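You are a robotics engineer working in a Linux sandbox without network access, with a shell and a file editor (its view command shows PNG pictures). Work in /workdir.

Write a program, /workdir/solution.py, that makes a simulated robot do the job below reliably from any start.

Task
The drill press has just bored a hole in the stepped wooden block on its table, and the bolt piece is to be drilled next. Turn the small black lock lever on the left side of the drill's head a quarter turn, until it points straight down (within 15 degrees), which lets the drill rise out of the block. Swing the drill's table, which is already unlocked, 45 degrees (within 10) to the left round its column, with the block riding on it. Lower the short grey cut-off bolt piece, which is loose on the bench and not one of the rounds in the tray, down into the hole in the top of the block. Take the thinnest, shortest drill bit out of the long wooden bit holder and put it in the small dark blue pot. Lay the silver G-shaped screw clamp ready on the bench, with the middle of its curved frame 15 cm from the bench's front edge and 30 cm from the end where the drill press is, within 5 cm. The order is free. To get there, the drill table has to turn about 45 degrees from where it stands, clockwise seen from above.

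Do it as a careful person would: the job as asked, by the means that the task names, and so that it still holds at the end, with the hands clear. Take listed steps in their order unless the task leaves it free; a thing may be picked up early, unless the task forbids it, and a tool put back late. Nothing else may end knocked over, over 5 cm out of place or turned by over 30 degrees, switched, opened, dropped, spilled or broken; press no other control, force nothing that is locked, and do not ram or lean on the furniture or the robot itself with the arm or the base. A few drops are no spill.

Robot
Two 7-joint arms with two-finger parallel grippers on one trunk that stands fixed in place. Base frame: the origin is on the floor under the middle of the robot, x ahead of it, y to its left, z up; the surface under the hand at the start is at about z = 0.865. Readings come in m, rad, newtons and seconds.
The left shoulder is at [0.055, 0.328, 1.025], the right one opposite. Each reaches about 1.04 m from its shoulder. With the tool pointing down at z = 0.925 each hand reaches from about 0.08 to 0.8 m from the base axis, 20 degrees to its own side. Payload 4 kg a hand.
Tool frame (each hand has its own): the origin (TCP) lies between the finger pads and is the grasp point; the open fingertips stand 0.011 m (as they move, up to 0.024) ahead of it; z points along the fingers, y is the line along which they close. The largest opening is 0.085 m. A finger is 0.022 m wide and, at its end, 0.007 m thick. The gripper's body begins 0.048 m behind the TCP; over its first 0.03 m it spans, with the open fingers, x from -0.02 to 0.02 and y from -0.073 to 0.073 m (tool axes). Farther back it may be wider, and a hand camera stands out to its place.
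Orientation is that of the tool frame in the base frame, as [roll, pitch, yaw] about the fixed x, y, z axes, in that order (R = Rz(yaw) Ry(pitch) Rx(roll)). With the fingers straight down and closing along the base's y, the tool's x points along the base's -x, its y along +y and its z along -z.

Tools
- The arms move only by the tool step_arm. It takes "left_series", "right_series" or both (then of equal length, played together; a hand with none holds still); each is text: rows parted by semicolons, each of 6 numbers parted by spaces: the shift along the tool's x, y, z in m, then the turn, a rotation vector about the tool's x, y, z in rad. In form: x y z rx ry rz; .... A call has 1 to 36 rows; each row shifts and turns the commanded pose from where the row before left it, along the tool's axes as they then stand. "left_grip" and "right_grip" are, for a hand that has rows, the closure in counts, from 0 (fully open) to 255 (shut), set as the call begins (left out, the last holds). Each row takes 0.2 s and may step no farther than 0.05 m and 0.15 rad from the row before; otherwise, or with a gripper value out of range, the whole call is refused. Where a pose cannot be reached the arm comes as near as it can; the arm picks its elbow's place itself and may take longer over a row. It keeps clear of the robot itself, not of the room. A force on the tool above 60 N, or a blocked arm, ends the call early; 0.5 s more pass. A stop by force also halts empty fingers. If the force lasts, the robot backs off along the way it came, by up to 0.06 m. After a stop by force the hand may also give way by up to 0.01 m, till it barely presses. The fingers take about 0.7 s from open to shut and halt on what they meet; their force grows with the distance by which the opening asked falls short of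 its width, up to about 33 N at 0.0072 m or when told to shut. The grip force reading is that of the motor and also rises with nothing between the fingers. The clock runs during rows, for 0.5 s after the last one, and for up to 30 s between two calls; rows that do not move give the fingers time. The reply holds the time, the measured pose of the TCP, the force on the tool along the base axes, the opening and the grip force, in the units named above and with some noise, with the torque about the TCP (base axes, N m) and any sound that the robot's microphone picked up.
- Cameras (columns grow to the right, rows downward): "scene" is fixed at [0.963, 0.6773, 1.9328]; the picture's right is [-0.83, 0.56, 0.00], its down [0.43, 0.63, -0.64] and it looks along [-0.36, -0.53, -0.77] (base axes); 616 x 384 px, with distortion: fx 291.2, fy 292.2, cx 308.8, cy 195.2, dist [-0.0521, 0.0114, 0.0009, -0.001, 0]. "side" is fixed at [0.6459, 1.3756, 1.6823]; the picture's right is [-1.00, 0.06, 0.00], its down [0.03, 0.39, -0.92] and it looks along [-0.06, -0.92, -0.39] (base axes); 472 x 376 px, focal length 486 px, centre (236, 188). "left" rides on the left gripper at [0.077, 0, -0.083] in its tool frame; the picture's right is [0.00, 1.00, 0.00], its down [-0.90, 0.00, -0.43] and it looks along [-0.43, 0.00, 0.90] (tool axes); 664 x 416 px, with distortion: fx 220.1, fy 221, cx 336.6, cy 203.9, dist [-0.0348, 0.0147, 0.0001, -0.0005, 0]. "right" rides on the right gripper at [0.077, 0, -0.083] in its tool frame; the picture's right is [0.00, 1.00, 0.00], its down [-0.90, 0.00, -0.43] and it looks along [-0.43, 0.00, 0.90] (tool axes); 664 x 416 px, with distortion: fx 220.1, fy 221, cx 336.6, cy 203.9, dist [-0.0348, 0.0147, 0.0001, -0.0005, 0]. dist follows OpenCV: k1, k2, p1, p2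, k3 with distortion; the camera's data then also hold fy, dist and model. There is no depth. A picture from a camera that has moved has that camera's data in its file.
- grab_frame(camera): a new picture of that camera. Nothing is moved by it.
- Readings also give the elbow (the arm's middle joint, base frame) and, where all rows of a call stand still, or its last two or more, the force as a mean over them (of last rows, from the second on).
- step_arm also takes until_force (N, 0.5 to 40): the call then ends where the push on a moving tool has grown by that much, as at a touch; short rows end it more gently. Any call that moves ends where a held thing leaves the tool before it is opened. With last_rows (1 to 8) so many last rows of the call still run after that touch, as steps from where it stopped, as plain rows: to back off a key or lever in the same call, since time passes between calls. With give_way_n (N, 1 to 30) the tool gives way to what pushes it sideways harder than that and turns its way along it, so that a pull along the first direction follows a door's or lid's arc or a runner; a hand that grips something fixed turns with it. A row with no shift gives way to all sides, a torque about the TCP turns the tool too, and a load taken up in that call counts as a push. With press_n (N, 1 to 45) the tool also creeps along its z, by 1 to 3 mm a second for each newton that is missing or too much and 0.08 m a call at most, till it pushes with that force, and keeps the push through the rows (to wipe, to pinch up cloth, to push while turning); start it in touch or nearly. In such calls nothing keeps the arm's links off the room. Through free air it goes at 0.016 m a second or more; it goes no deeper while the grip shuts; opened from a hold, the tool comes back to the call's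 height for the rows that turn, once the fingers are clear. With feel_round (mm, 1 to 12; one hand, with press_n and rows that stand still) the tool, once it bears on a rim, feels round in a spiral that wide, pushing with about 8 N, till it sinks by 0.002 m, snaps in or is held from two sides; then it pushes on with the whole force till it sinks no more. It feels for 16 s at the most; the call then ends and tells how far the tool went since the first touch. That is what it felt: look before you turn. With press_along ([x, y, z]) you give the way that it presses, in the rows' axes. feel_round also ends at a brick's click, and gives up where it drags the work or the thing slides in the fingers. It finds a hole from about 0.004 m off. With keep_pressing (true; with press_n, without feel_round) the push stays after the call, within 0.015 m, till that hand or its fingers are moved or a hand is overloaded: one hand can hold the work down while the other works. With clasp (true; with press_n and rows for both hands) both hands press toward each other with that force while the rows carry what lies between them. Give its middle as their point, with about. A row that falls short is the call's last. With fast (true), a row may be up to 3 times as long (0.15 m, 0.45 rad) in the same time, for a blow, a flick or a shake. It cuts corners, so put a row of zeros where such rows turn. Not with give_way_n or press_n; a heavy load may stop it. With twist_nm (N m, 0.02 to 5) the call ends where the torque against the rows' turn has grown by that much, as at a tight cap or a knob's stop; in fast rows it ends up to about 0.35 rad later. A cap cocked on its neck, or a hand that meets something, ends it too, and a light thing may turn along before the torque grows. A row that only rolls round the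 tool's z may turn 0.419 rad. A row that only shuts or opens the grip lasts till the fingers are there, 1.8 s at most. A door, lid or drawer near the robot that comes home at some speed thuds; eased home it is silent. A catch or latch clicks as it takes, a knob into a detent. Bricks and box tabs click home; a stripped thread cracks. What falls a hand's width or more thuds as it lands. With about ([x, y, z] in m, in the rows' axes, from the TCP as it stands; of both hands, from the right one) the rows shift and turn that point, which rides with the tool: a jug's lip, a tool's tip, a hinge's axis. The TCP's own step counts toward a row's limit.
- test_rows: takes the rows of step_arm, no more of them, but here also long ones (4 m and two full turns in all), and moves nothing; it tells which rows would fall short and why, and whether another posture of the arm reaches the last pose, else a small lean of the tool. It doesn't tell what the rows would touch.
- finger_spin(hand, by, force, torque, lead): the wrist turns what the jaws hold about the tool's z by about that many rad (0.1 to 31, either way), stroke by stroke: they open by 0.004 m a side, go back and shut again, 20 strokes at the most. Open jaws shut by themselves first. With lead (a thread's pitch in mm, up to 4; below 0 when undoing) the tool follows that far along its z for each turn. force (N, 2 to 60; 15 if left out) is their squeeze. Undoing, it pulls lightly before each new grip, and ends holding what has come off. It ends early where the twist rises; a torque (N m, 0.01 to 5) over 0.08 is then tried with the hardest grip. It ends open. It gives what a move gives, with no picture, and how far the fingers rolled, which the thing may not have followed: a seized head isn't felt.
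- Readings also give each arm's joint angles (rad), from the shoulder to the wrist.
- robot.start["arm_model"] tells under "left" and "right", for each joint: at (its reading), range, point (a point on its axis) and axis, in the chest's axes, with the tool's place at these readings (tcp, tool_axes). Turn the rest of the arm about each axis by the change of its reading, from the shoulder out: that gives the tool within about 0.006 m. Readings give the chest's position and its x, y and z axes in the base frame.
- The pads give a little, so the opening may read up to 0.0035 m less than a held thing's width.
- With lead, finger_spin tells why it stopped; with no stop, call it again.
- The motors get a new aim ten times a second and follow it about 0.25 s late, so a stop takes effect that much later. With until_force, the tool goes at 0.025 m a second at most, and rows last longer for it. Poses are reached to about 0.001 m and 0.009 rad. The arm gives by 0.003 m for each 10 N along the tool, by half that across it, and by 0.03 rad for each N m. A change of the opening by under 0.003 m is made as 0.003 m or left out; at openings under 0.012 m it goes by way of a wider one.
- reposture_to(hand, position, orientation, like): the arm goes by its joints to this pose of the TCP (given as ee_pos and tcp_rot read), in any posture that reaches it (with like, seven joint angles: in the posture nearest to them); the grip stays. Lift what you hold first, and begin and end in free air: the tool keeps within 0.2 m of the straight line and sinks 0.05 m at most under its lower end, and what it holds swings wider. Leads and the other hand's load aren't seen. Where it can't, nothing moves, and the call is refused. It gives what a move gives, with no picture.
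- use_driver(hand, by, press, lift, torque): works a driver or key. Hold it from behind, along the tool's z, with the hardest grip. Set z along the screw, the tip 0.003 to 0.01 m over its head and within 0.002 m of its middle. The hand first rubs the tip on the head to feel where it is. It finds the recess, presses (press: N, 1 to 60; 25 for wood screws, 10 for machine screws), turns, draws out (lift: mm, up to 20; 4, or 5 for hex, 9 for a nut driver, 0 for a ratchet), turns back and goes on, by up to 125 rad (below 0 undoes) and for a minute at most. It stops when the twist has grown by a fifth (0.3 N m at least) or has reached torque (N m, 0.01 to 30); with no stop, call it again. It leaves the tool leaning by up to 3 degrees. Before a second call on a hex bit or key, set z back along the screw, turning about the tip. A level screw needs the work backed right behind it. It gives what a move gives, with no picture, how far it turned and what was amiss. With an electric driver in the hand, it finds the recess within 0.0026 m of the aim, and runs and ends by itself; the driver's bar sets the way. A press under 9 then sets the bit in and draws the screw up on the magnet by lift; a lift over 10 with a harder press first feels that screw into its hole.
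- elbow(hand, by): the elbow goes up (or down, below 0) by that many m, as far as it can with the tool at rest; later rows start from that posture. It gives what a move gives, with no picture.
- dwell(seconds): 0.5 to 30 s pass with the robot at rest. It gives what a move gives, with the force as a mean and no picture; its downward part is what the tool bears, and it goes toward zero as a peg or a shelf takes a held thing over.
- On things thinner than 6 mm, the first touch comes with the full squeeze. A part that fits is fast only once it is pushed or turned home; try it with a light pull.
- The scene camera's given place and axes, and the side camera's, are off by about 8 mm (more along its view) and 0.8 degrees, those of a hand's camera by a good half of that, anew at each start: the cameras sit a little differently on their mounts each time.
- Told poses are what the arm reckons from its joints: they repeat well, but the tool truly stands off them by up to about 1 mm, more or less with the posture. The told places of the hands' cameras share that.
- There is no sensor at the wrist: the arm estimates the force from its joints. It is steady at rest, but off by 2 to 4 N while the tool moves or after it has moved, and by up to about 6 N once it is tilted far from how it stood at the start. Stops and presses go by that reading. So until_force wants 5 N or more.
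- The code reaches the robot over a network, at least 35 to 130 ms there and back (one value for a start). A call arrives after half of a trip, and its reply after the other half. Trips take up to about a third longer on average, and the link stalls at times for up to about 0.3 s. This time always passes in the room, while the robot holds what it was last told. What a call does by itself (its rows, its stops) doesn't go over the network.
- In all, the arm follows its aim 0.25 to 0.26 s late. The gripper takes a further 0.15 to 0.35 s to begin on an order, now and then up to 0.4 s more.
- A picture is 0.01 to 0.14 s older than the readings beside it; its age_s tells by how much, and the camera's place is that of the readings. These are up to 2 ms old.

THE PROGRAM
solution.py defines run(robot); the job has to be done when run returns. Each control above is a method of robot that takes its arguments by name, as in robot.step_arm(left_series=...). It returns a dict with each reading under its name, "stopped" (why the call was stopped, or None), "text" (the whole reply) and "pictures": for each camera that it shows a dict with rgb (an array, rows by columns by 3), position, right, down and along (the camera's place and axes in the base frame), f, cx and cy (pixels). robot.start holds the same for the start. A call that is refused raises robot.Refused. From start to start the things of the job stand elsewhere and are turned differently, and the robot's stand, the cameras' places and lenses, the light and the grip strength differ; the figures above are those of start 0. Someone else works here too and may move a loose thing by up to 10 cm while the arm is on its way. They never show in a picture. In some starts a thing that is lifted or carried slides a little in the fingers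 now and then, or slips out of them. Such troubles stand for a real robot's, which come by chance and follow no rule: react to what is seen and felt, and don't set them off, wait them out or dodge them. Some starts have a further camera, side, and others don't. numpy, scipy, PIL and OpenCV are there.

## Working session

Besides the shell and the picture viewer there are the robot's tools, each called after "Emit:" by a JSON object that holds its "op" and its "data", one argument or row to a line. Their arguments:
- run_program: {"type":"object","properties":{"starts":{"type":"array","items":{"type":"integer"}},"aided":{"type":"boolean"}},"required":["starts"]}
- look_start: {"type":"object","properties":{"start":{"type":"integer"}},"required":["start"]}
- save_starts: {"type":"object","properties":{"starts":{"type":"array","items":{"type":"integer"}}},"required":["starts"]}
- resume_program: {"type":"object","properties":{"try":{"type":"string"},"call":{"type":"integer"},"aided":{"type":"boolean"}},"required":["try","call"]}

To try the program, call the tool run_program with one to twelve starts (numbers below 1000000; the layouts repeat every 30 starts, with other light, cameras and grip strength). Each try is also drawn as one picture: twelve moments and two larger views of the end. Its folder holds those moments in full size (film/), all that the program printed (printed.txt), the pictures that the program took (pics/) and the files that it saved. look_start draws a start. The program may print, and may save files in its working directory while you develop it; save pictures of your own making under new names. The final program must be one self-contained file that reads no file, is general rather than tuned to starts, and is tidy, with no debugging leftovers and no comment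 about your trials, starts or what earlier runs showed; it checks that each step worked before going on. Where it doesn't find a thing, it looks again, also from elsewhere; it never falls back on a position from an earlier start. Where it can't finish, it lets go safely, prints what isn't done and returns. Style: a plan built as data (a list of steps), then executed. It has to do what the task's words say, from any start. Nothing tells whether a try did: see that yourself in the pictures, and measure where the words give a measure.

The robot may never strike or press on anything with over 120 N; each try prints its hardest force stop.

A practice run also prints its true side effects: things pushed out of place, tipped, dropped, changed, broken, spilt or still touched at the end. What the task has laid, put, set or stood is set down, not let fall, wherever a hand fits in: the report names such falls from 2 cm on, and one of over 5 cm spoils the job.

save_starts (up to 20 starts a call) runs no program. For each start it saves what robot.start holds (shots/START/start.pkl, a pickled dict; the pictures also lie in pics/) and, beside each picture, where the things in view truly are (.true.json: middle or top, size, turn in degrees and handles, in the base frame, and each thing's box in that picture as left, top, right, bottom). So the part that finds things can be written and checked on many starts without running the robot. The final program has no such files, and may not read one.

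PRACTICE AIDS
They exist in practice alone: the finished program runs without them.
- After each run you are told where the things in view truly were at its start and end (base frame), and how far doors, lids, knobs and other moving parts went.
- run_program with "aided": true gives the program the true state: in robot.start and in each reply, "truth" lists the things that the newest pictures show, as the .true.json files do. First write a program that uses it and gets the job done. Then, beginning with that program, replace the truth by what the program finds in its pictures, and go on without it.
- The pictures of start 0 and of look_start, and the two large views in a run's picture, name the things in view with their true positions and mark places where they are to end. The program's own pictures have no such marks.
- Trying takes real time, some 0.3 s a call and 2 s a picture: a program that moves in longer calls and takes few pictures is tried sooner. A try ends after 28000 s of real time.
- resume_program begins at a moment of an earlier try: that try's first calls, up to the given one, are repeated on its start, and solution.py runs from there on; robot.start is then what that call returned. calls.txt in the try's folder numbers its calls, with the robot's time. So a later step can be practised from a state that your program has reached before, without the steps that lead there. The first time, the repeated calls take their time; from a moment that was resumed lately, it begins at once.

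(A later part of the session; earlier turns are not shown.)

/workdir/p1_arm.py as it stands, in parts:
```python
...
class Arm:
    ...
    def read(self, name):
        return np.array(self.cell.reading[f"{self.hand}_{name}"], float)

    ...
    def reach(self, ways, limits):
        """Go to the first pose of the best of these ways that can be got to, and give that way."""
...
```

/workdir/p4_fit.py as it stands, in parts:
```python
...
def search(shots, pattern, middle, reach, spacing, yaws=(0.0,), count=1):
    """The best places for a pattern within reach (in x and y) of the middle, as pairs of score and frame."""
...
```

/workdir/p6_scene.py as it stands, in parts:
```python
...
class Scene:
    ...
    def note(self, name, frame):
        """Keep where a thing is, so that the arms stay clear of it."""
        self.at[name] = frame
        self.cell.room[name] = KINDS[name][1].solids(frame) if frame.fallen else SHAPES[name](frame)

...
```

```bash
cd /workdir && cat res.py dev.py driver.py build.sh ed.py; grep -n "HOLDS" -B30 -A22 p5_things.py | tail -90
```

```text
"""rebuild a Job from an aided try's log, for resume_program"""
import re,dev,dv
from dv import *
def rebuild(robot,run,call):
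    dev.patch(robot); j=Job(robot); fr={}
    for line in open(f'/workdir/runs/{run}/log.txt'):
        m=re.match(r'\[(\d+) \d+s\]\s+note (\w+) \[([^]]*)\] ([-0-9.]+) (FALLEN)?',line)
        if m and int(m[1])<=call: fr[m[2]]=Frame(np.array(m[3].split(),float),float(m[4]),fallen=bool(m[5]))
    B=j.at['bench']=fr['drill'].moved((-0.581,-0.08,0)); j.cell.room.update(bench_room(B))
    for n,f in fr.items(): j.note(n,f)
    j.lever_angle,j.drill_is_up=90,True; j.note_head(fr['head'].moved(COLUMN_FROM_LEVER))
    with open(f'/workdir/runs/{run}/shots.pkl','rb') as f:
        while True:
            try: r=pickle.load(f)
            except EOFError: break
            if int(r[7].split()[0])>call: break
            m=j.cell.arms[r[0]].mount; s=Shot(r[1],m,(r[2],r[3]),r[4],r[5])
            if m.wood is None: m.wood=wood_tint(s)
            m.error=r[8]; m.shots.append(s); m.matches=[None]*40
            if 'survey' in r[7] or 'find_bench' in r[7]: j.surveys.append(s)
            if 'push_table/see_table' in r[7]: j.table_shots=(j.table_shots+[s])[-2:]
    return j
import json,pickle,sys,time,os,traceback
import numpy as np
import dv
from dv import *
np.set_printoptions(precision=4,suppress=True,linewidth=200)
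def patch(robot):
    if 'arm_model' not in robot.start: robot.start['arm_model']=pickle.load(open('/workdir/shots/0/start.pkl','rb'))['arm_model']
CN=[0,0]; LOGF=['log.txt']
def LOG(*a):
    with open(LOGF[0],'a') as f: print('[%d %.0fs]'%(CN[0],CN[1]),*a,file=f)
def wrapf(owner,name,fmt):
    f=getattr(owner,name) if not isinstance(owner,dict) else owner[name]
    def g(*a,**k):
        t=time.process_time(); r=f(*a,**k)
        try:
            m=fmt(r,*a,**k)
            if m: LOG('  '+name,m,'cpu%.1f'%(time.process_time()-t))
        except Exception as e: LOG('logerr',name,repr(e))
        return r
    if isinstance(owner,dict): owner[name]=g
    else: setattr(owner,name,g)
NAMES=dict(bolt='cut-off bolt piece',pot='dip pot',clamp='rusty screw clamp',bit='3 mm drill bit',block='holding block bore',holder='3 mm drill bit',head='quill lock lever',table='drill table',drill='drill table')
WATCH={'cut-off bolt piece':'bolt','dip pot':'pot','rusty screw clamp':'clamp','3 mm drill bit':'bit','holding block bore':'block'}
LAST={}; TRACK=[False]
def watch(c,r):
    if 'truth' in r: c.truth={t['name']:t for t in r['truth']}
    for t in r.get('truth',()):
        n=WATCH.get(t['name'])
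        if not n: continue
        p=np.array(t.get('centre',t.get('top'))); held=next((a for a in c.arms.values() if a.hold and a.hold.name==n),None)
        if held: LOG('  HELD',n,(((p-held.place)@held.axes)*1000).round(0),'vs foot',((p-held.foot)*1000).round(0),'tilt',t.get('tilt'),'yaw',t.get('yaw'),'w %.4f'%held.opening,'T',held.read('torque').round(2) if n=='clamp' else '')
        elif n in LAST and norm(p-LAST[n])>0.005: LOG('  MOVED',n,LAST[n],'->',p,'tilt',t.get('tilt'),'yaw',t.get('yaw'))
        LAST[n]=p
class Spy:
    def __init__(s,robot): s.robot=robot; s.start=robot.start; s.Refused=robot.Refused; s.cell=None
    def __getattr__(s,control):
        def f(**a):
            c=s.cell; CN[0]+=1
            try: r=getattr(s.robot,control)(**a)
            except s.Refused as e: LOG('REFUSED',control,str(e)[:150]); raise
            if 't' in r: CN[1]=r['t']; c.reading=r
            watch(c,r)
            if control in('step_arm','reposture_to'):
                h='left' if 'left_series' in a or a.get('hand')=='left' else 'right'; arm=c.arms[h]
                ex={k:v for k,v in r.items() if not k.startswith(('left_','right_','chest')) and 'allow a turn' not in k and k not in('t','stopped','text','pictures','truth','arm_model','stops so far')}
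                LOG(control[:4],h[0],arm.place.round(4),'F',arm.read('force').round(1),'w %.4f f%.0f'%(arm.opening,arm.read('finger_force')),{k:v for k,v in a.items() if k not in('left_series','right_series','hand','position','like','orientation','press_along')} or '',r['stopped'] or '',ex or '')
                if TRACK[0] and arm.hold: CN[0]+=1; watch(c,s.robot.grab_frame(camera=h))
            return r
        return f
_init=Cell.__init__
def init(self,robot):
    spy=Spy(robot); spy.cell=self; _init(self,spy)
Cell.__init__=init
def vs(job,name,f):
    t=(getattr(job.cell,'truth',None) or {}).get(NAMES[name])
    if not t: return ''
    if name=='head': return 'true pivot %s now %s'%(t['pivot'],t['now'])
    if name in('table','drill'): return 'err %s now %s'%(((f.origin-t['pivot'])[:2]*1000).round(1),t['now'])
    p=np.array(t.get('centre',t.get('top'))); return 'err %s true %s yaw %s tilt %s'%(((f.origin-p)[:2]*1000).round(1),p,t.get('yaw'),t.get('tilt'))
def azp(ax): return 'az %.0f p %.0f'%(bearing(np.cross(UP,ax[:,1])),np.degrees(np.arctan2(-ax[2,2],ax[2,0])))
wrapf(Scene,'note',lambda r,j,n,f:'%s %s %.1f %s %s'%(n,f.origin,f.yaw,'FALLEN' if f.fallen else '',vs(j,n,f)))
wrapf(Scene,'sightings',lambda r,j,n,sh,m,re:'%s n=%d '%(n,len(sh))+' '.join('%.2f@%s%s'%(a,b.origin.round(3),'F'*b.fallen) for a,b in r[:3]))
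wrapf(Arm,'reach',lambda r,a,w,l:'%s %d ways %s cost %.1f q %s'%(a.hand[0],len(w),azp(r.poses[-1][1]),r.cost,a.q.round(1)))
wrapf(Arm,'reposture',lambda r,a,w,l:'REPOSTURE '+a.hand)
wrapf(Job,'best_hold',lambda r,j,n,*a:'%s %s'%(n,r and (r[0].hand,r[1].pitch,round(r[1].cost,1))))
wrapf(Scene,'see_head',lambda r,j:'lever %s up %s'%(j.lever_angle,j.drill_is_up))
wrapf(dv.__dict__,'collar_height',lambda r,*a:'%.3f'%r)
wrapf(dv.__dict__,'likeness',lambda r,*a:'%.2f'%r)
for _n in('is_over_pot','shows_bit','shows_bolt'): wrapf(dv.__dict__,_n,lambda r,*a:str(r))
wrapf(Kind,'recheck',lambda r,*a:'ok' if r else 'FAILED')
wrapf(dv.__dict__,'fit',lambda r,sh,f,sp,solids=(),pattern=(),screens=():'%.2f d=%s %.1f'%(r[0],((r[1].origin-f.origin)*1000).round(1),r[1].yaw-f.yaw) if sys._getframe(3).f_code.co_name!='candidates' else None)
_look=Arm.look
def look(self):
    s=_look(self); c=self.cell; fr=sys._getframe(1)
    tag=[]
    while fr and fr.f_code.co_name not in('run','do'): tag.append(fr.f_code.co_name); fr=fr.f_back
    tag='/'.join(t for t in tag[::-1] if t not in('g','observe','<listcomp>','execute','know'))
    pic=dict(rgb=s.rgb.astype(np.uint8),position=s.told_place,right=s.told_axes[:,0],down=s.told_axes[:,1],along=s.told_axes[:,2],f=s.focal[0],fy=s.focal[1],cx=s.centre[0],cy=s.centre[1],dist=s.lens)
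    with open('shots.pkl','ab') as f: pickle.dump((self.hand,pic,self.place,self.axes,self.opening,s.blockers,getattr(c,'truth',None),'%d %s'%(CN[0],tag),self.mount.error.copy()),f)
    LOG('look',tag); return s
Arm.look=look
_plan=dv.plan
def logged_plan(job):
    steps=_plan(job)
    for s in steps:
        def do(f=s.do,n=s.name):
            LOG('=====',n)
            try: f()
            except Trouble as e: LOG('TROUBLE',e); raise
            except Exception: LOG('CRASH',traceback.format_exc()); raise
        s.do=do
    rec=job.recover
    def recover():
        try: rec()
        except Exception: LOG('RECOVER FAILED',traceback.format_exc()); raise
    job.recover=recover
    return steps
dv.plan=logged_plan

# ---- practice only: let a held thing fall at chosen places, to test the recovery
DROPS={}
def next_drops():
    import fcntl
    try:
        with open('/workdir/drops.json','r+') as f:
            fcntl.flock(f,fcntl.LOCK_EX); q=json.load(f); d=q.pop(0) if q else {}; f.seek(0); f.truncate(); json.dump(q,f)
    except FileNotFoundError: d={}
    DROPS.clear(); DROPS.update(d); LOG('DROPS',d); return d
_pick=Job.pick
def pick(job,name,later):
    arm=_pick(job,name,later)
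    if DROPS.get(name):
        ref,x,y,z,*lean=DROPS[name].pop(0); p=job.at[ref].to_base((x,y,z)); LOG('DROPPING',name,ref,p,lean)
        if lean:
            Rl=turn(np.radians(25)*heading(lean[0]+90)); ps=[Rl@aim(az,arm.hold.pitch) for az in range(-30,31,10)]; ps=[(p-a@arm.hold.foot,a) for a in ps]
            w=arm.reach([Way([raised(q,0.04),q]) for q in ps],Limits(0.016,('bench','clutter','holder'),arm.hold)); arm.glide(w.poses[1],pace=0.005)
            arm.step([np.zeros(6)]*3,0.016); arm.step([np.r_[0,0,-0.02,0,0,0]]*3); arm.step([np.zeros(6)]*5,0)
        arm.reach([Way([arm.hold.pose(p,az,t)]) for az in range(0,360,15) for t in((0,) if arm.hold.can_stand else (90,))],Limits(0.03,(),arm.hold))
        arm.step([np.zeros(6)]*3,0.03); arm.step([np.zeros(6)]*5,0)
    return arm
Job.pick=pick
def run(robot,only=None):
    d=next_drops(); job=Job(robot); steps=dv.plan(job)
    if d:
        for s in steps: s.tries+=sum(len(v) for k,v in d.items() if k!='only')
    if d.get('only'): steps=[s for s in steps if s.name.split()[0] in d['only']]
    u=execute(steps,job.recover); import resource; LOG('rss',resource.getrusage(resource.RUSAGE_SELF).ru_maxrss//1024,'cpu',time.process_time()); print('undone',u)
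import sys,os; sys.path.insert(0,'/workdir')
import dev
def run(robot):
    dev.TRACK[0]=False
    dev.run(robot)
#!/bin/sh
cd /workdir && cat p0_head.py p1_arm.py p2_cell.py p3_cam.py p4_fit.py p5_things.py p6_scene.py p7_job.py p8_plan.py > solution.py
def sub(f,*pairs):
    f='/workdir/'+f; s=open(f).read()
    for a,b in zip(pairs[::2],pairs[1::2]):
        assert s.count(a)>=1,(f,a); s=s.replace(a,b)
    open(f,'w').write(s)
def between(f,a,b,new):
    f='/workdir/'+f; s=open(f).read(); i=s.index(a); j=s.index(b,i+1) if b else len(s)
    open(f,'w').write(s[:i]+new+s[j:])
156-def upright_hold(name, radius, length, pad, height, pitch, cost):
157-    """The hold on an upright rod whose axis passes through this point of the pads at this height over its foot."""
158-    foot = np.array(pad) - height * UP @ aim(0, pitch)
159-    grasps = [(np.zeros(3), azimuth, 0, 0) for azimuth in range(0, 360, 12)]
160-    return Hold(name, 2 * radius, foot, pitch, rod_balls(radius, length, foot, pitch), grasps, cost)
161-
162-
163-def fallen_hold(name, radius, length, skews, shifts, pinch, pitch, cost, pace=PACE):
164-    """The hold on a lying rod that the fingertips' lower corners pinch this far from its nearer end, the foot.
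165-
166-    Lowering the wrist raises the rod toward upright. Where room is short, the fingers may come down askew or to one
167-    side; they turn the rod and draw it over as they shut.
168-    """
169-    corner = np.array([0.011 if pitch >= 90 else -0.011, 0, fingertip_reach(2 * radius)])
170-    foot = corner + (radius * UP - pinch * heading(0)) @ aim(0, pitch)
171-    grasps = [((length / 2 - pinch) * heading(end) + about_up(end + skew) @ (pinch, aside, radius),
172-               end + skew + 180, 90, abs(skew) / 15 + (aside / 0.006) ** 2)
173-              for end, skew, aside in product((0, 180), both_ways(*skews), both_ways(*shifts))]
174-    return Hold(name, 2 * radius, foot, pitch - 90, rod_balls(radius, length, foot, pitch - 90), grasps, cost, pace)
175-
176-
177-def clamp_hold(point, width, azimuth, pitch, cost):
178-    """The hold across the clamp's frame at this point, with the hand leaning along it."""
179-    axes = aim(azimuth, pitch)
180-    place = np.array([*point, 0.004 + 0.011 * np.cos(np.radians(pitch))]) - 0.023 * axes[:, 2]
181-    outline = np.vstack([stroke(CLAMP_BOW, 0.015, 0.025), stroke(CLAMP_SCREW, 0.015, 0.025)])
182-    balls = np.c_[(outline - place) @ axes, np.full(len(outline), 0.012)]
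183-    return Hold("clamp", width, -place @ axes, pitch, balls, [(np.zeros(3), azimuth, 0, 0)], cost + (90 - pitch) / 40)
184-
185-
186:HOLDS = {  # as in KINDS
187-    "bolt": [[upright_hold("bolt", BOLT_RADIUS, BOLT_LENGTH, (-0.0082, 0, 0.0221), 0.0118, *choice)
188-              for choice in ((50, 0), (40, 0.8), (62, 0.8), (76, 1.6))],
189-             [fallen_hold("bolt", BOLT_RADIUS, BOLT_LENGTH, (20, 40), (), *choice)
190-              for choice in ((0.031, 90, 0), (0.03, 97, 0.5), (0.01, 75, 0.5), (0.012, 60, 0.5), (0.0135, 46, 1))]],
191-    "bit": [[upright_hold("bit", BIT_RADIUS, BIT_LENGTH, (-0.006, 0, 0.019), 0.052, *choice)
192-             for choice in ((42, 0), (30, 0.5), (20, 1))],
193-            [fallen_hold("bit", BIT_RADIUS, BIT_LENGTH, (10, 20, 35, 50), (0.007, 0.015), 0.031, pitch, 0, 0.006)
194-             for pitch in (54, 46, 38)]],
195-    "clamp": [[clamp_hold(point, width, along + flip, pitch, cost)
196-               for point, width, along, cost in (((0.037, -0.02), 0.025, 90, 0), ((0.037, 0.005), 0.025, 90, 1),
197-                                                 ((0.037, 0.025), 0.025, 90, 2), ((-0.002, -0.071), 0.019, 0, 4))
198-               for pitch in (90, 75, 60) for flip in (0, 180)]]}
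```

```bash
cd /workdir && grep -H "passed its limit" runs/0[4-9]*/log.txt | cut -c1-260; echo; echo lying picks; for f in runs/0[4-9]*/log.txt; do awk -v F=$f '/note (bit|bolt).*FALLEN/{n=$4;t=NR} /_grip.: 255/{ if (n && NR-t<8) {print F, n, prev; print "      ", substr($0,1,110)}; n=""} /step [lr]/{prev=substr($0,1,120)}' $f; done | cut -c1-170 | tail -150
```

```text
runs/054_start0/log.txt:[267 461s] step l [0.3958 0.1573 0.8902] F [-0.7  1.   0. ] w 0.0000 f0 {'left_grip': 249} stopped in row 1 (left hand): the force on the tool passed its limit at 72 N (the readings are from after the stop); the commanded pose is now th
runs/079_start3/log.txt:[104 213s] step l [0.4281 0.1318 0.8908] F [ 2.5 -3.   2.6] w 0.0000 f32 {'left_grip': 255} stopped in row 1 (left hand): the force on the tool passed its limit at 253 N (the readings are from after the stop); the commanded pose is now 

lying picks
runs/052_start14/log.txt bit [16 184s] step l [0.7185 0.2279 0.8892] F [-0.1 -2.1  3.2] w 0.0249 f0 {'until_force': 6} stopped in row 6 (left hand): 
       [17 185s] step l [0.7188 0.229  0.8892] F [ 0.3 -2.   2.6] w 0.0029 f20 {'left_grip': 255}  
runs/052_start14/log.txt bit [29 205s] step l [0.6415 0.2978 0.8885] F [-1.9 -0.1  0.1] w 0.0249 f0 {'until_force': 6} stopped in row 6 (left hand): 
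       [30 206s] step l [0.6425 0.2978 0.8912] F [-1.6 -0.1  2.6] w 0.0000 f19 {'left_grip': 255}  
runs/052_start14/log.txt bit [56 242s] step l [0.6359 0.3061 0.8896] F [-2.2 -0.7  0.1] w 0.0249 f0 {'until_force': 6} stopped in row 6 (left hand): 
       [57 244s] step l [0.6369 0.3057 0.892 ] F [-2.1 -1.1  1.6] w 0.0000 f19 {'left_grip': 255}  
runs/052_start14/log.txt bit [77 280s] step l [0.5213 0.2325 0.8908] F [ 0.  -2.8  2. ] w 0.0253 f0 {'until_force': 6} stopped in row 7 (left hand): 
       [78 281s] step l [0.5212 0.2324 0.891 ] F [ 0.1 -3.1  2. ] w 0.0029 f19 {'left_grip': 255}  
runs/052_start14/log.txt bit [88 294s] step l [0.4966 0.209  0.8907] F [-0.7 -2.1  1.4] w 0.0249 f0 {'until_force': 6} stopped in row 5 (left hand): 
       [89 295s] step l [0.4967 0.209  0.891 ] F [-0.2 -2.   1.3] w 0.0029 f19 {'left_grip': 255}  
runs/052_start14/log.txt bit [100 314s] step l [0.5034 0.225  0.8914] F [-2.1 -0.1 -0.2] w 0.0249 f0 {'until_force': 6} stopped in row 4 (left hand):
       [101 315s] step l [0.5022 0.2252 0.8917] F [-1.7 -0.5 -0.4] w 0.0029 f18 {'left_grip': 255}  
runs/052_start14/log.txt bit [109 326s] step l [0.504  0.2227 0.8913] F [-1.2 -1.  -1.3] w 0.0249 f0 {'until_force': 6} stopped in row 5 (left hand):
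       [110 327s] step l [0.504  0.2227 0.8915] F [-0.7 -1.5 -1.4] w 0.0029 f19 {'left_grip': 255}  
runs/052_start14/log.txt bit [120 343s] step l [0.4807 0.2327 0.89  ] F [-2.  -0.6 -1.8] w 0.0249 f0 {'until_force': 6} stopped in row 5 (left hand):
       [121 344s] step l [0.4807 0.2327 0.8902] F [-2.3 -0.9 -2.4] w 0.0029 f19 {'left_grip': 255}  
runs/052_start14/log.txt bit [137 381s] step l [0.4463 0.2708 0.8907] F [ 0.  -0.1  1.6] w 0.0249 f0 {'until_force': 6} stopped in row 4 (left hand):
       [138 382s] step l [0.4472 0.2712 0.893 ] F [0.9 0.1 5.3] w 0.0000 f13 {'left_grip': 255}  
runs/052_start14/log.txt bit [170 427s] step l [0.4124 0.2623 0.8888] F [-0.2 -1.7  1. ] w 0.0249 f0 {'until_force': 6} stopped in row 5 (left hand):
       [171 428s] step l [0.4124 0.2622 0.8892] F [-0.1 -1.8  0.6] w 0.0029 f19 {'left_grip': 255}  
runs/054_start0/log.txt bit [6 159s] step l [0.3876 0.1852 0.8814] F [-0.1  0.9  0.2] w 0.0689 f1 {'until_force': 6} stopped in row 7 (left hand): t
       [7 161s] step l [0.3875 0.1855 0.8837] F [-0.3  0.6  3.3] w 0.0605 f33 {'left_grip': 255}  
runs/054_start0/log.txt bit [40 199s] step l [0.3742 0.1848 0.8846] F [-0.6  0.8  2.4] w 0.0696 f0 {'until_force': 6} stopped in row 7 (left hand): 
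       [41 201s] step l [0.3746 0.1857 0.8912] F [-1.3  4.1 14.8] w 0.0000 f24 {'left_grip': 255}  
runs/054_start0/log.txt bit [51 211s] step l [0.3917 0.1872 0.8845] F [-2.2  0.9  0.6] w 0.0693 f1 {'until_force': 6} stopped in row 7 (left hand): 
       [52 213s] step l [0.3924 0.1885 0.8897] F [-0.5  1.2 12.5] w 0.0000 f26 {'left_grip': 255}  
runs/054_start0/log.txt bit [87 251s] step l [0.4259 0.1994 0.89  ] F [-0.2  0.7  1.1] w 0.0157 f0 {'until_force': 6} stopped in row 6 (left hand): 
       [88 253s] step l [0.426  0.1993 0.89  ] F [-0.5  0.6  0.2] w 0.0028 f29 {'left_grip': 255}  
runs/054_start0/log.txt bit [255 444s] step l [0.3733 0.1816 0.8892] F [-1.5 -1.6  2.4] w 0.0161 f0 {'until_force': 20} stopped in row 12 (left hand
       [256 445s] step l [0.3733 0.1816 0.8891] F [-0.5 -0.4  0.3] w 0.0000 f26 {'left_grip': 255}  
runs/055_start0/log.txt bit [104 199s] step l [0.4433 0.1554 0.891 ] F [-1.  -0.9  2.5] w 0.0252 f0 {'until_force': 6} stopped in row 5 (left hand):
       [105 200s] step l [0.4433 0.1552 0.8913] F [-0.8 -0.3  2.3] w 0.0028 f29 {'left_grip': 255}  
runs/055_start1/log.txt bit [100 187s] step l [0.8986 0.2642 0.8898] F [-2.6  0.7  7.7] w 0.0252 f0 {'until_force': 6}  
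       [101 189s] step l [0.8988 0.264  0.89  ] F [-2.7  1.1  7.8] w 0.0027 f17 {'left_grip': 255}  
runs/055_start1/log.txt bit [139 241s] step l [0.8888 0.2221 0.891 ] F [-2.1  1.7  8.4] w 0.0255 f0 {'until_force': 6}  
       [140 243s] step l [0.8887 0.2206 0.8912] F [-3.4  0.1  7.7] w 0.0027 f17 {'left_grip': 255}  
runs/055_start1/log.txt bit [171 290s] step l [0.884  0.1755 0.891 ] F [-1.8 -0.4  3.6] w 0.0252 f0 {'until_force': 6} stopped in row 6 (left hand):
       [172 291s] step l [0.8837 0.1754 0.8912] F [-1.6 -1.7  4.6] w 0.0027 f17 {'left_grip': 255}  
runs/055_start1/log.txt bit [211 342s] step l [0.8825 0.1277 0.891 ] F [-2.5 -0.1  8.3] w 0.0255 f1 {'until_force': 6}  
       [212 343s] step l [0.8828 0.1268 0.891 ] F [-3.1 -1.3  9. ] w 0.0027 f17 {'left_grip': 255}  
runs/055_start1/log.txt bit [250 395s] step l [0.8794 0.0891 0.8911] F [-3.6 -0.6 10.1] w 0.0255 f0 {'until_force': 6}  
       [251 397s] step l [0.8795 0.0883 0.8911] F [-2.6 -1.3  9.6] w 0.0027 f17 {'left_grip': 255}  
runs/055_start1/log.txt bit [282 444s] step l [0.8766 0.0645 0.891 ] F [-1.4 -0.2  3.4] w 0.0252 f0 {'until_force': 6} stopped in row 6 (left hand):
       [283 446s] step l [0.8766 0.0644 0.8912] F [-1.4 -0.2  2.2] w 0.0027 f17 {'left_grip': 255}  
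runs/055_start1/log.txt bit [318 515s] step l [ 0.8777 -0.0173  0.8899] F [-4.3  0.5 11.3] w 0.0255 f1 {'until_force': 6}  
       [319 517s] step l [ 0.8782 -0.0175  0.8901] F [-1.7 -1.7  9.8] w 0.0027 f17 {'left_grip': 255}  
runs/055_start1/log.txt bit [465 774s] step l [ 0.8772 -0.052   0.8899] F [-4.1 -0.5  7.7] w 0.0252 f0 {'until_force': 6}  
       [466 775s] step l [ 0.8776 -0.0521  0.8901] F [-2.7 -1.   8.1] w 0.0027 f17 {'left_grip': 255}  
runs/055_start15/log.txt bit [109 210s] step l [0.8447 0.2517 0.8932] F [-1.5 -1.1  0.9] w 0.0255 f0 {'until_force': 6} stopped in row 6 (left hand):
       [110 211s] step l [0.8447 0.2517 0.8934] F [ 1.2 -2.4  1. ] w 0.0028 f22 {'left_grip': 255}  
runs/055_start8/log.txt bit [130 228s] step l [0.8021 0.4208 0.8917] F [2.8 0.  3.3] w 0.0247 f0 {'until_force': 6} stopped in row 6 (left hand): th
       [131 230s] step l [0.8023 0.4208 0.892 ] F [0.7 1.7 5.7] w 0.0029 f28 {'left_grip': 255}  
runs/055_start8/log.txt bit [162 274s] step l [0.8006 0.4142 0.8913] F [0.  1.3 7.2] w 0.0255 f1 {'until_force': 6}  
       [163 276s] step l [0.8017 0.4151 0.8937] F [-0.6  1.1 10.3] w 0.0000 f22 {'left_grip': 255}  
runs/055_start8/log.txt bit [225 360s] step l [0.8227 0.5026 0.8917] F [-0.5 -0.8  4.7] w 0.0247 f0 {'until_force': 6} stopped in row 6 (left hand):
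       [226 361s] step l [0.8225 0.5027 0.8921] F [ 0.3 -1.4  3.5] w 0.0029 f28 {'left_grip': 255}  
runs/055_start8/log.txt bit [264 414s] step l [0.818  0.4793 0.8917] F [-1.  -2.5  4.6] w 0.0247 f0 {'until_force': 6} stopped in row 6 (left hand):
       [265 416s] step l [0.8185 0.479  0.8918] F [-1.9  0.   6.4] w 0.0029 f28 {'left_grip': 255}  
runs/055_start8/log.txt bit [303 468s] step l [0.8155 0.4387 0.8914] F [ 1.6 -0.9  3.8] w 0.0252 f0 {'until_force': 6} stopped in row 6 (left hand):
       [304 470s] step l [0.8153 0.4388 0.8916] F [ 0.4 -1.9  4.2] w 0.0029 f28 {'left_grip': 255}  
runs/055_start8/log.txt bit [334 511s] step l [0.7946 0.3814 0.8916] F [1.  0.4 3.2] w 0.0247 f0 {'until_force': 6} stopped in row 6 (left hand): th
       [335 512s] step l [0.7946 0.3815 0.8918] F [1.  1.  3.3] w 0.0029 f28 {'left_grip': 255}  
runs/055_start8/log.txt bit [365 556s] step l [0.7938 0.3475 0.891 ] F [-1.  -0.7  9.2] w 0.0255 f0 {'until_force': 6}  
       [366 557s] step l [0.7936 0.3472 0.8914] F [-0.5 -0.7  9.5] w 0.0029 f28 {'left_grip': 255}  
runs/055_start8/log.txt bit [404 610s] step l [0.7975 0.3129 0.8912] F [-1.  -0.7 11.1] w 0.0247 f0 {'until_force': 6}  
       [405 612s] step l [0.7978 0.311  0.8914] F [-2.5 -2.5 11.5] w 0.0029 f29 {'left_grip': 255}  
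runs/059_start1/log.txt bit [111 213s] step l [0.8082 0.3639 0.8911] F [-0.4  0.1  4.4] w 0.0252 f0 {'until_force': 6} stopped in row 6 (left hand):
       [112 214s] step l [0.8081 0.3639 0.8914] F [0.3 0.3 3.6] w 0.0027 f18 {'left_grip': 255}  
runs/059_start13/log.txt bit [99 185s] step l [0.798  0.3953 0.8905] F [-0.2 -0.1  2.6] w 0.0252 f0 {'until_force': 6} stopped in row 6 (left hand): 
       [100 186s] step l [0.7984 0.3961 0.8909] F [ 0.1 -1.   1.9] w 0.0029 f22 {'left_grip': 255}  
runs/059_start20/log.txt bit [111 212s] step l [0.8443 0.1689 0.8918] F [-1.3 -1.2  2.2] w 0.0252 f0 {'until_force': 6} stopped in row 6 (left hand):
       [112 213s] step l [0.8443 0.1689 0.8918] F [-0.7 -2.   2. ] w 0.0029 f34 {'left_grip': 255}  
runs/059_start8/log.txt bit [102 191s] step l [0.8083 0.4031 0.8913] F [-2.4  0.3 12.8] w 0.0252 f1 {'until_force': 6}  
       [103 192s] step l [0.8097 0.4028 0.8937] F [ 0.1 -1.2 10.1] w 0.0000 f22 {'left_grip': 255}  
runs/059_start8/log.txt bit [165 281s] step l [0.7538 0.4376 0.8914] F [1.8 0.  2.4] w 0.0255 f0 {'until_force': 6} stopped in row 6 (left hand): th
       [166 282s] step l [0.7538 0.4377 0.8916] F [0.1 0.6 3.7] w 0.0029 f28 {'left_grip': 255}  
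runs/059_start8/log.txt bit [195 325s] step l [0.7535 0.4401 0.891 ] F [-1.4 -0.6  8.7] w 0.0255 f0 {'until_force': 6}  
       [196 327s] step l [0.754  0.4402 0.8912] F [-1.5 -0.6  9.9] w 0.0029 f28 {'left_grip': 255}  
runs/061_start0/log.txt bit [112 208s] step l [0.857  0.256  0.8909] F [ 0.  -1.1  1.6] w 0.0245 f0 {'until_force': 6} stopped in row 6 (left hand):
       [113 210s] step l [0.8585 0.2552 0.8931] F [0.8 0.1 3.8] w 0.0000 f27 {'left_grip': 255}  
runs/061_start0/log.txt bit [142 250s] step l [0.8448 0.2548 0.8899] F [-3.   0.   4.6] w 0.0252 f1 {'until_force': 6}  
       [143 251s] step l [0.8453 0.2543 0.89  ] F [-3.1 -0.4  5.5] w 0.0028 f29 {'left_grip': 255}  
runs/061_start11/log.txt bit [110 208s] step l [0.9013 0.2643 0.891 ] F [-2.4  0.6  0.6] w 0.0251 f0 {'until_force': 6} stopped in row 6 (left hand):
       [111 209s] step l [0.9012 0.2643 0.891 ] F [-2.1  0.4  1. ] w 0.0000 f31 {'left_grip': 255}  
runs/061_start11/log.txt bit [139 247s] step l [0.8893 0.239  0.891 ] F [-3.7  0.2  5.3] w 0.0248 f0 {'until_force': 6}  
       [140 249s] step l [0.8895 0.2376 0.8913] F [-2.6 -0.7  5.8] w 0.0028 f38 {'left_grip': 255}  
runs/061_start11/log.txt bit [169 289s] step l [0.8887 0.2374 0.8911] F [-4.1 -0.2  7.3] w 0.0248 f1 {'until_force': 6}  
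       [170 290s] step l [0.8895 0.2375 0.8914] F [-2.4 -0.1  5.3] w 0.0028 f38 {'left_grip': 255}  
runs/061_start24/log.txt bit [104 208s] step l [0.837  0.3942 0.8907] F [-2.9 -0.2 -0.4] w 0.0248 f0 {'until_force': 6} stopped in row 6 (left hand):
       [105 209s] step l [0.8369 0.3943 0.891 ] F [-3.  -0.7 -0.2] w 0.0029 f22 {'left_grip': 255}  
runs/061_start24/log.txt bit [135 256s] step l [0.8341 0.3915 0.8905] F [-3.2 -0.7  4.5] w 0.0252 f0 {'until_force': 6}  
       [136 258s] step l [0.8339 0.3912 0.8907] F [-2.7 -1.2  3.9] w 0.0029 f22 {'left_grip': 255}  
runs/061_start24/log.txt bit [167 307s] step l [0.8106 0.38   0.8907] F [-2.7 -0.7 -0.8] w 0.0256 f0 {'until_force': 6} stopped in row 6 (left hand):
       [168 309s] step l [0.8107 0.38   0.891 ] F [-3.7  0.3 -1.6] w 0.0029 f22 {'left_grip': 255}  
runs/061_start24/log.txt bit [198 358s] step l [0.8097 0.2517 0.8907] F [-3.6  0.1  2.9] w 0.0248 f0 {'until_force': 6}  
       [199 359s] step l [0.81   0.2512 0.8909] F [-3.5 -1.2  2.3] w 0.0029 f22 {'left_grip': 255}  
runs/061_start24/log.txt bit [253 441s] step l [0.8424 0.1514 0.8907] F [-5.2  0.2  0.4] w 0.0252 f0 {'until_force': 6} stopped in row 6 (left hand):
       [254 443s] step l [0.8423 0.1516 0.8908] F [-6.2  0.6 -0.3] w 0.0029 f22 {'left_grip': 255}  
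runs/062_start0/log.txt bit [104 315s] step l [0.3944 0.1673 0.8906] F [-1.1 -0.4  1.6] w 0.0248 f1 {'until_force': 6} stopped in row 5 (left hand):
       [105 316s] step l [0.3945 0.1672 0.8909] F [-0.8 -0.3  2.2] w 0.0028 f29 {'left_grip': 255}  
runs/062_start0/log.txt bit [122 346s] step l [0.3997 0.168  0.8898] F [-0.6 -0.2  1.8] w 0.0248 f0 {'until_force': 6} stopped in row 5 (left hand):
       [123 348s] step l [0.3997 0.168  0.8899] F [-0.6  0.   1.6] w 0.0028 f29 {'left_grip': 255}  
runs/062_start0/log.txt bit [141 376s] step l [0.3944 0.1684 0.8906] F [-0.8 -0.5  2.3] w 0.0248 f0 {'until_force': 6} stopped in row 6 (left hand):
       [142 378s] step l [0.3944 0.1683 0.8909] F [-0.9 -0.3  2.3] w 0.0028 f29 {'left_grip': 255}  
runs/062_start0/log.txt bit [159 408s] step l [0.3984 0.1664 0.89  ] F [-0.4 -0.2  1.3] w 0.0248 f0 {'until_force': 6} stopped in row 5 (left hand):
       [160 409s] step l [0.3985 0.1666 0.8901] F [-0.3 -0.2  1. ] w 0.0028 f29 {'left_grip': 255}  
runs/063_start0/log.txt bit [177 474s] step l [0.3968 0.1655 0.8897] F [-0.5  0.3  2.4] w 0.0248 f0 {'until_force': 6} stopped in row 5 (left hand):
       [178 475s] step l [0.3968 0.1654 0.8899] F [-0.2  0.3  2.4] w 0.0028 f29 {'left_grip': 255}  
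runs/063_start0/log.txt bit [199 514s] step l [0.3929 0.1644 0.8907] F [-1.7  0.   1.2] w 0.0248 f0 {'until_force': 6} stopped in row 5 (left hand):
       [200 516s] step l [0.3921 0.1649 0.8909] F [-1.2  0.2  1.3] w 0.0028 f29 {'left_grip': 255}  
runs/063_start0/log.txt bit [221 557s] step l [0.3975 0.1659 0.8897] F [-0.2 -0.4  2.1] w 0.0248 f0 {'until_force': 6} stopped in row 5 (left hand):
       [222 558s] step l [0.3976 0.1658 0.89  ] F [-0.7 -0.9  2.5] w 0.0028 f28 {'left_grip': 255}  
runs/063_start0/log.txt bit [243 598s] step l [0.394  0.1668 0.8907] F [0.5 1.  0.6] w 0.0248 f0 {'until_force': 6} stopped in row 5 (left hand): th
       [244 599s] step l [0.3941 0.1667 0.8909] F [0.4 0.9 0.9] w 0.0028 f29 {'left_grip': 255}  
runs/063_start0/log.txt bit [265 641s] step l [0.3951 0.1646 0.8899] F [-0.1  0.3  2. ] w 0.0248 f0 {'until_force': 6} stopped in row 6 (left hand):
       [266 642s] step l [0.3952 0.1645 0.8901] F [0.1 0.4 2.6] w 0.0028 f29 {'left_grip': 255}  
runs/063_start0/log.txt bit [287 682s] step l [0.3955 0.1658 0.8908] F [-0.7  0.7  1.4] w 0.0248 f0 {'until_force': 6} stopped in row 6 (left hand):
       [288 683s] step l [0.3955 0.1657 0.891 ] F [-0.6  0.7  1.5] w 0.0028 f29 {'left_grip': 255}  
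runs/063_start0/log.txt bit [309 724s] step l [0.3949 0.1632 0.89  ] F [1.7 1.1 1.4] w 0.0248 f0 {'until_force': 6} stopped in row 5 (left hand): th
       [310 726s] step l [0.395  0.1631 0.8902] F [1.8 0.7 1.5] w 0.0028 f29 {'left_grip': 255}  
runs/073_start224/log.txt bolt [251 585s] step r [ 0.5189 -0.2365  0.888 ] F [-0.7 -0.8  1.1] w 0.0319 f0 {'until_force': 6} stopped in row 6 (right ha
       [252 586s] step r [ 0.5191 -0.236   0.8889] F [-0.5 -0.9  2.5] w 0.0093 f31 {'right_grip': 255}  
runs/073_start224/log.txt bolt [339 780s] step r [ 0.4995 -0.3109  0.8893] F [0.2 0.1 1.8] w 0.0316 f0 {'until_force': 6} stopped in row 6 (right hand)
       [340 781s] step r [ 0.4995 -0.3106  0.8901] F [-1.6  0.5  3.4] w 0.0093 f31 {'right_grip': 255}  
runs/073_start224/log.txt bolt [529 1204s] step r [ 0.5179 -0.2488  0.8896] F [0.4 1.9 0.8] w 0.0316 f0 {'until_force': 6}  
       [530 1205s] step r [ 0.5178 -0.2486  0.8901] F [0.7 0.7 2.4] w 0.0093 f31 {'right_grip': 255}  
runs/073_start224/log.txt bolt [632 1453s] step r [ 0.4983 -0.1967  0.8891] F [-3.3  0.9  1.9] w 0.0316 f0 {'until_force': 6} stopped in row 6 (right h
       [633 1454s] step r [ 0.4983 -0.1966  0.8898] F [-3.4  1.2  2.8] w 0.0093 f31 {'right_grip': 255}  
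runs/073_start231/log.txt bolt [194 429s] step l [ 0.6011 -0.1948  0.8895] F [ 0.2 -0.7 -1.8] w 0.0316 f0 {'until_force': 6} stopped in row 6 (left han
       [195 431s] step l [ 0.6024 -0.1949  0.8916] F [ 1.5 -1.6  0.6] w 0.0097 f24 {'left_grip': 255}  
runs/073_start231/log.txt bolt [234 509s] step r [ 0.4931 -0.3079  0.8891] F [1.1 2.5 2.4] w 0.0320 f0 {'until_force': 6} stopped in row 6 (right hand)
       [235 511s] step r [ 0.4933 -0.3077  0.8901] F [2.6 2.  4.7] w 0.0094 f25 {'right_grip': 255}  
runs/073_start231/log.txt bolt [268 572s] step r [ 0.4901 -0.1747  0.8891] F [2.1 1.7 1.2] w 0.0316 f0 {'until_force': 6} stopped in row 6 (right hand)
       [269 573s] step r [ 0.4904 -0.1747  0.8899] F [2.3 1.3 3. ] w 0.0097 f25 {'right_grip': 255}  
runs/073_start231/log.txt bolt [301 636s] step r [ 0.5167 -0.2169  0.8889] F [0.5 1.5 1.3] w 0.0316 f0 {'until_force': 6} stopped in row 6 (right hand)
       [302 637s] step r [ 0.5167 -0.2171  0.8898] F [1.6 1.4 1.9] w 0.0097 f25 {'right_grip': 255}  
runs/073_start234/log.txt bolt [258 622s] step r [ 0.5728 -0.2625  0.9242] F [-0.8 -0.7  0.9] w 0.0319 f0 {'until_force': 6} stopped in row 6 (right ha
       [259 623s] step r [ 0.5733 -0.2642  0.925 ] F [-0.6 -1.1  3.8] w 0.0092 f33 {'right_grip': 255}  
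runs/073_start234/log.txt bolt [298 721s] step r [ 0.4887 -0.2338  0.8893] F [-1.3 -0.7  1.6] w 0.0324 f0 {'until_force': 6} stopped in row 6 (right ha
       [299 723s] step r [ 0.4887 -0.2339  0.8901] F [-1.5 -0.5  2.2] w 0.0092 f33 {'right_grip': 255}  
runs/073_start234/log.txt bolt [324 776s] step r [ 0.4491 -0.0802  0.8896] F [-2.3 -0.6  0.3] w 0.0319 f0 {'until_force': 6} stopped in row 6 (right ha
       [325 777s] step r [ 0.4495 -0.0803  0.8906] F [-0.5  0.4  2.3] w 0.0092 f33 {'right_grip': 255}  
runs/079_start3/log.txt bit [103 212s] step l [0.4294 0.1314 0.8907] F [ 0.3 -1.   0.6] w 0.0252 f0 {'until_force': 6} stopped in row 5 (left hand):
       [104 213s] step l [0.4281 0.1318 0.8908] F [ 2.5 -3.   2.6] w 0.0000 f32 {'left_grip': 255} stopped in row 1 (
runs/079_start3/log.txt bit [141 283s] step r [ 0.2628 -0.0295  0.8897] F [-0.7 -1.3  0.9] w 0.0252 f0 {'until_force': 6} stopped in row 6 (right ha
       [142 285s] step r [ 0.2629 -0.0295  0.8901] F [-0.7 -0.6  1.2] w 0.0027 f36 {'right_grip': 255}  
runs/079_start3/log.txt bit [175 352s] step r [ 0.2614 -0.0284  0.89  ] F [-1.6 -1.2  2. ] w 0.0248 f0 {'until_force': 6} stopped in row 5 (right ha
       [176 353s] step r [ 0.2614 -0.0284  0.8903] F [-1.6  0.2  1.6] w 0.0027 f36 {'right_grip': 255}  
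runs/079_start7/log.txt bit [105 226s] step r [0.4398 0.1226 0.8903] F [-1.8 -1.3  2.7] w 0.0249 f0 {'until_force': 6} stopped in row 6 (right hand)
       [106 227s] step r [0.4399 0.1225 0.8906] F [-2.2 -1.3  1.6] w 0.0029 f33 {'right_grip': 255}  
```

```bash
cd /workdir && cat > t64.py <<'EOF'
import re,glob,numpy as np
rows=[]
for f in sorted(glob.glob('runs/0[5-9]*/log.txt')):
    if '054' in f: continue
    L=open(f).read().split('\n'); reach=None; note=None
    for i,l in enumerate(L):
        m=re.search(r'reach (\w) (\d+) ways az (-?\d+) p (-?\d+) cost ([\d.]+)',l)
        if m: reach=m
        m=re.search(r'note bit \[([^]]*)\] ([-\d.]+) FALLEN err \[([^]]*)\] true \[([^]]*)\] yaw ([-\d.]+)',l)
        if m: note=(i,m)
        m=re.search(r'step \w \[([^]]*)\] F \[([^]]*)\] w ([\d.]+) f(\d+) \{.\w+_grip.: 255',l)
        if m and note and i-note[0]<8:
            prev=[re.search(r'step \w \[([^]]*)\] F \[([^]]*)\]',x) for x in L[note[0]:i]]; prev=[p for p in prev if p]
            if not prev: continue
            p0=np.array(prev[-1][1].split(),float); p1=np.array(m[1].split(),float); az=float(reach[3]); ty=float(note[1][5])+90
            skew=(az-ty+90)%180-90; t=np.array(note[1][4].split(),float); side=np.array([-np.sin(np.radians(az)),np.cos(np.radians(az)),0])
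            rows.append((abs(skew),f[5:-8],l.split()[0],reach[4],round((t-p0)@side*1000,1),m[3],m[4],round((p1-p0)[2]*1000,1)))
for r in sorted(rows): print(*r,'<<<' if float(r[5])<0.001 else '')
EOF
python3 t64.py
```

```text
0.0 051_start14 [68 112 0.0 0.0029 19 0.2 
0.0 052_start14 [101 60 1.1 0.0029 18 0.3 
0.0 052_start14 [138 75 0.8 0.0000 13 2.3 <<<
0.0 052_start14 [17 46 -1.4 0.0029 20 0.0 
0.0 052_start14 [171 90 -1.7 0.0029 19 0.4 
0.0 052_start14 [30 90 -0.5 0.0000 19 2.7 <<<
0.0 052_start14 [57 97 0.1 0.0000 19 2.4 <<<
0.0 052_start14 [78 120 -0.7 0.0029 19 0.2 
0.0 055_start0 [105 56 1.2 0.0028 29 0.3 
0.0 055_start1 [172 56 -0.5 0.0027 17 0.2 
0.0 055_start1 [251 56 -0.4 0.0027 17 0.0 
0.0 055_start1 [319 46 -0.6 0.0027 17 0.2 
0.0 055_start1 [466 46 -0.6 0.0027 17 0.2 
0.0 055_start8 [163 56 0.0 0.0000 22 2.4 <<<
0.0 055_start8 [304 56 -0.0 0.0029 28 0.2 
0.0 055_start8 [335 56 1.1 0.0029 28 0.2 
0.0 055_start8 [366 56 0.8 0.0029 28 0.4 
0.0 055_start8 [405 56 -0.8 0.0029 29 0.2 
0.0 059_start1 [112 54 -1.7 0.0027 18 0.3 
0.0 059_start8 [196 54 -0.0 0.0029 28 0.2 
0.0 061_start11 [140 54 0.3 0.0028 38 0.3 
0.0 061_start11 [170 54 0.8 0.0028 38 0.3 
0.0 061_start24 [168 54 2.1 0.0029 22 0.3 
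0.0 062_start0 [105 54 -0.2 0.0028 29 0.3 
0.0 062_start0 [123 46 -0.0 0.0028 29 0.1 
0.0 062_start0 [142 54 -0.1 0.0028 29 0.3 
0.0 062_start0 [160 46 -0.7 0.0028 29 0.1 
0.0 063_start0 [178 46 0.6 0.0028 29 0.2 
0.0 063_start0 [200 54 -0.7 0.0028 29 0.2 
0.0 063_start0 [222 46 0.7 0.0028 28 0.3 
0.0 063_start0 [244 54 -0.3 0.0028 29 0.2 
0.0 063_start0 [266 46 -0.5 0.0028 29 0.2 
0.0 063_start0 [288 54 0.0 0.0028 29 0.2 
0.0 063_start0 [310 46 -0.2 0.0028 29 0.2 
0.0 079_start3 [142 54 2.3 0.0027 36 0.4 
0.0 079_start3 [176 54 2.1 0.0027 36 0.3 
0.0 079_start7 [106 54 0.9 0.0029 33 0.3 
1.0 055_start1 [140 56 -0.7 0.0027 17 0.2 
1.0 055_start1 [212 56 1.0 0.0027 17 0.0 
1.0 055_start15 [110 56 1.4 0.0028 22 0.2 
1.0 055_start8 [226 56 1.4 0.0029 28 0.4 
1.0 055_start8 [265 56 -0.5 0.0029 28 0.1 
1.0 059_start20 [112 54 -0.1 0.0029 34 0.0 
1.0 059_start8 [166 54 0.8 0.0029 28 0.2 
1.0 061_start0 [143 46 -0.6 0.0028 29 0.1 
1.0 061_start24 [136 54 2.0 0.0029 22 0.2 
1.0 061_start24 [199 54 1.2 0.0029 22 0.2 
9.0 061_start24 [254 54 -0.0 0.0029 22 0.1 
10.0 055_start1 [283 56 -0.0 0.0027 17 0.2 
11.0 055_start8 [131 56 1.7 0.0029 28 0.3 
19.0 079_start3 [104 54 -1.0 0.0000 32 0.1 <<<
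20.0 051_start14 [38 46 0.5 0.0029 19 0.2 
20.0 051_start14 [8 60 0.3 0.0029 19 0.1 
20.0 052_start14 [110 60 -1.8 0.0029 19 0.2 
20.0 052_start14 [121 46 -0.5 0.0029 19 0.2 
20.0 052_start14 [89 120 8.0 0.0029 19 0.3 
20.0 059_start13 [100 54 -0.9 0.0029 22 0.4 
20.0 059_start8 [103 54 0.4 0.0000 22 2.4 <<<
21.0 055_start1 [101 46 0.4 0.0027 17 0.2 
21.0 061_start24 [105 54 2.7 0.0029 22 0.3 
40.0 051_start14 [23 75 1.6 0.0000 18 2.8 <<<
40.0 051_start14 [53 112 15.1 0.0000 13 2.7 <<<
40.0 051_start14 [83 60 0.5 0.0029 19 0.2 
40.0 051_start14 [98 112 -12.0 0.0000 14 2.2 <<<
50.0 061_start0 [113 54 1.2 0.0000 27 2.2 <<<
50.0 061_start11 [111 54 2.5 0.0000 31 0.0 <<<
```

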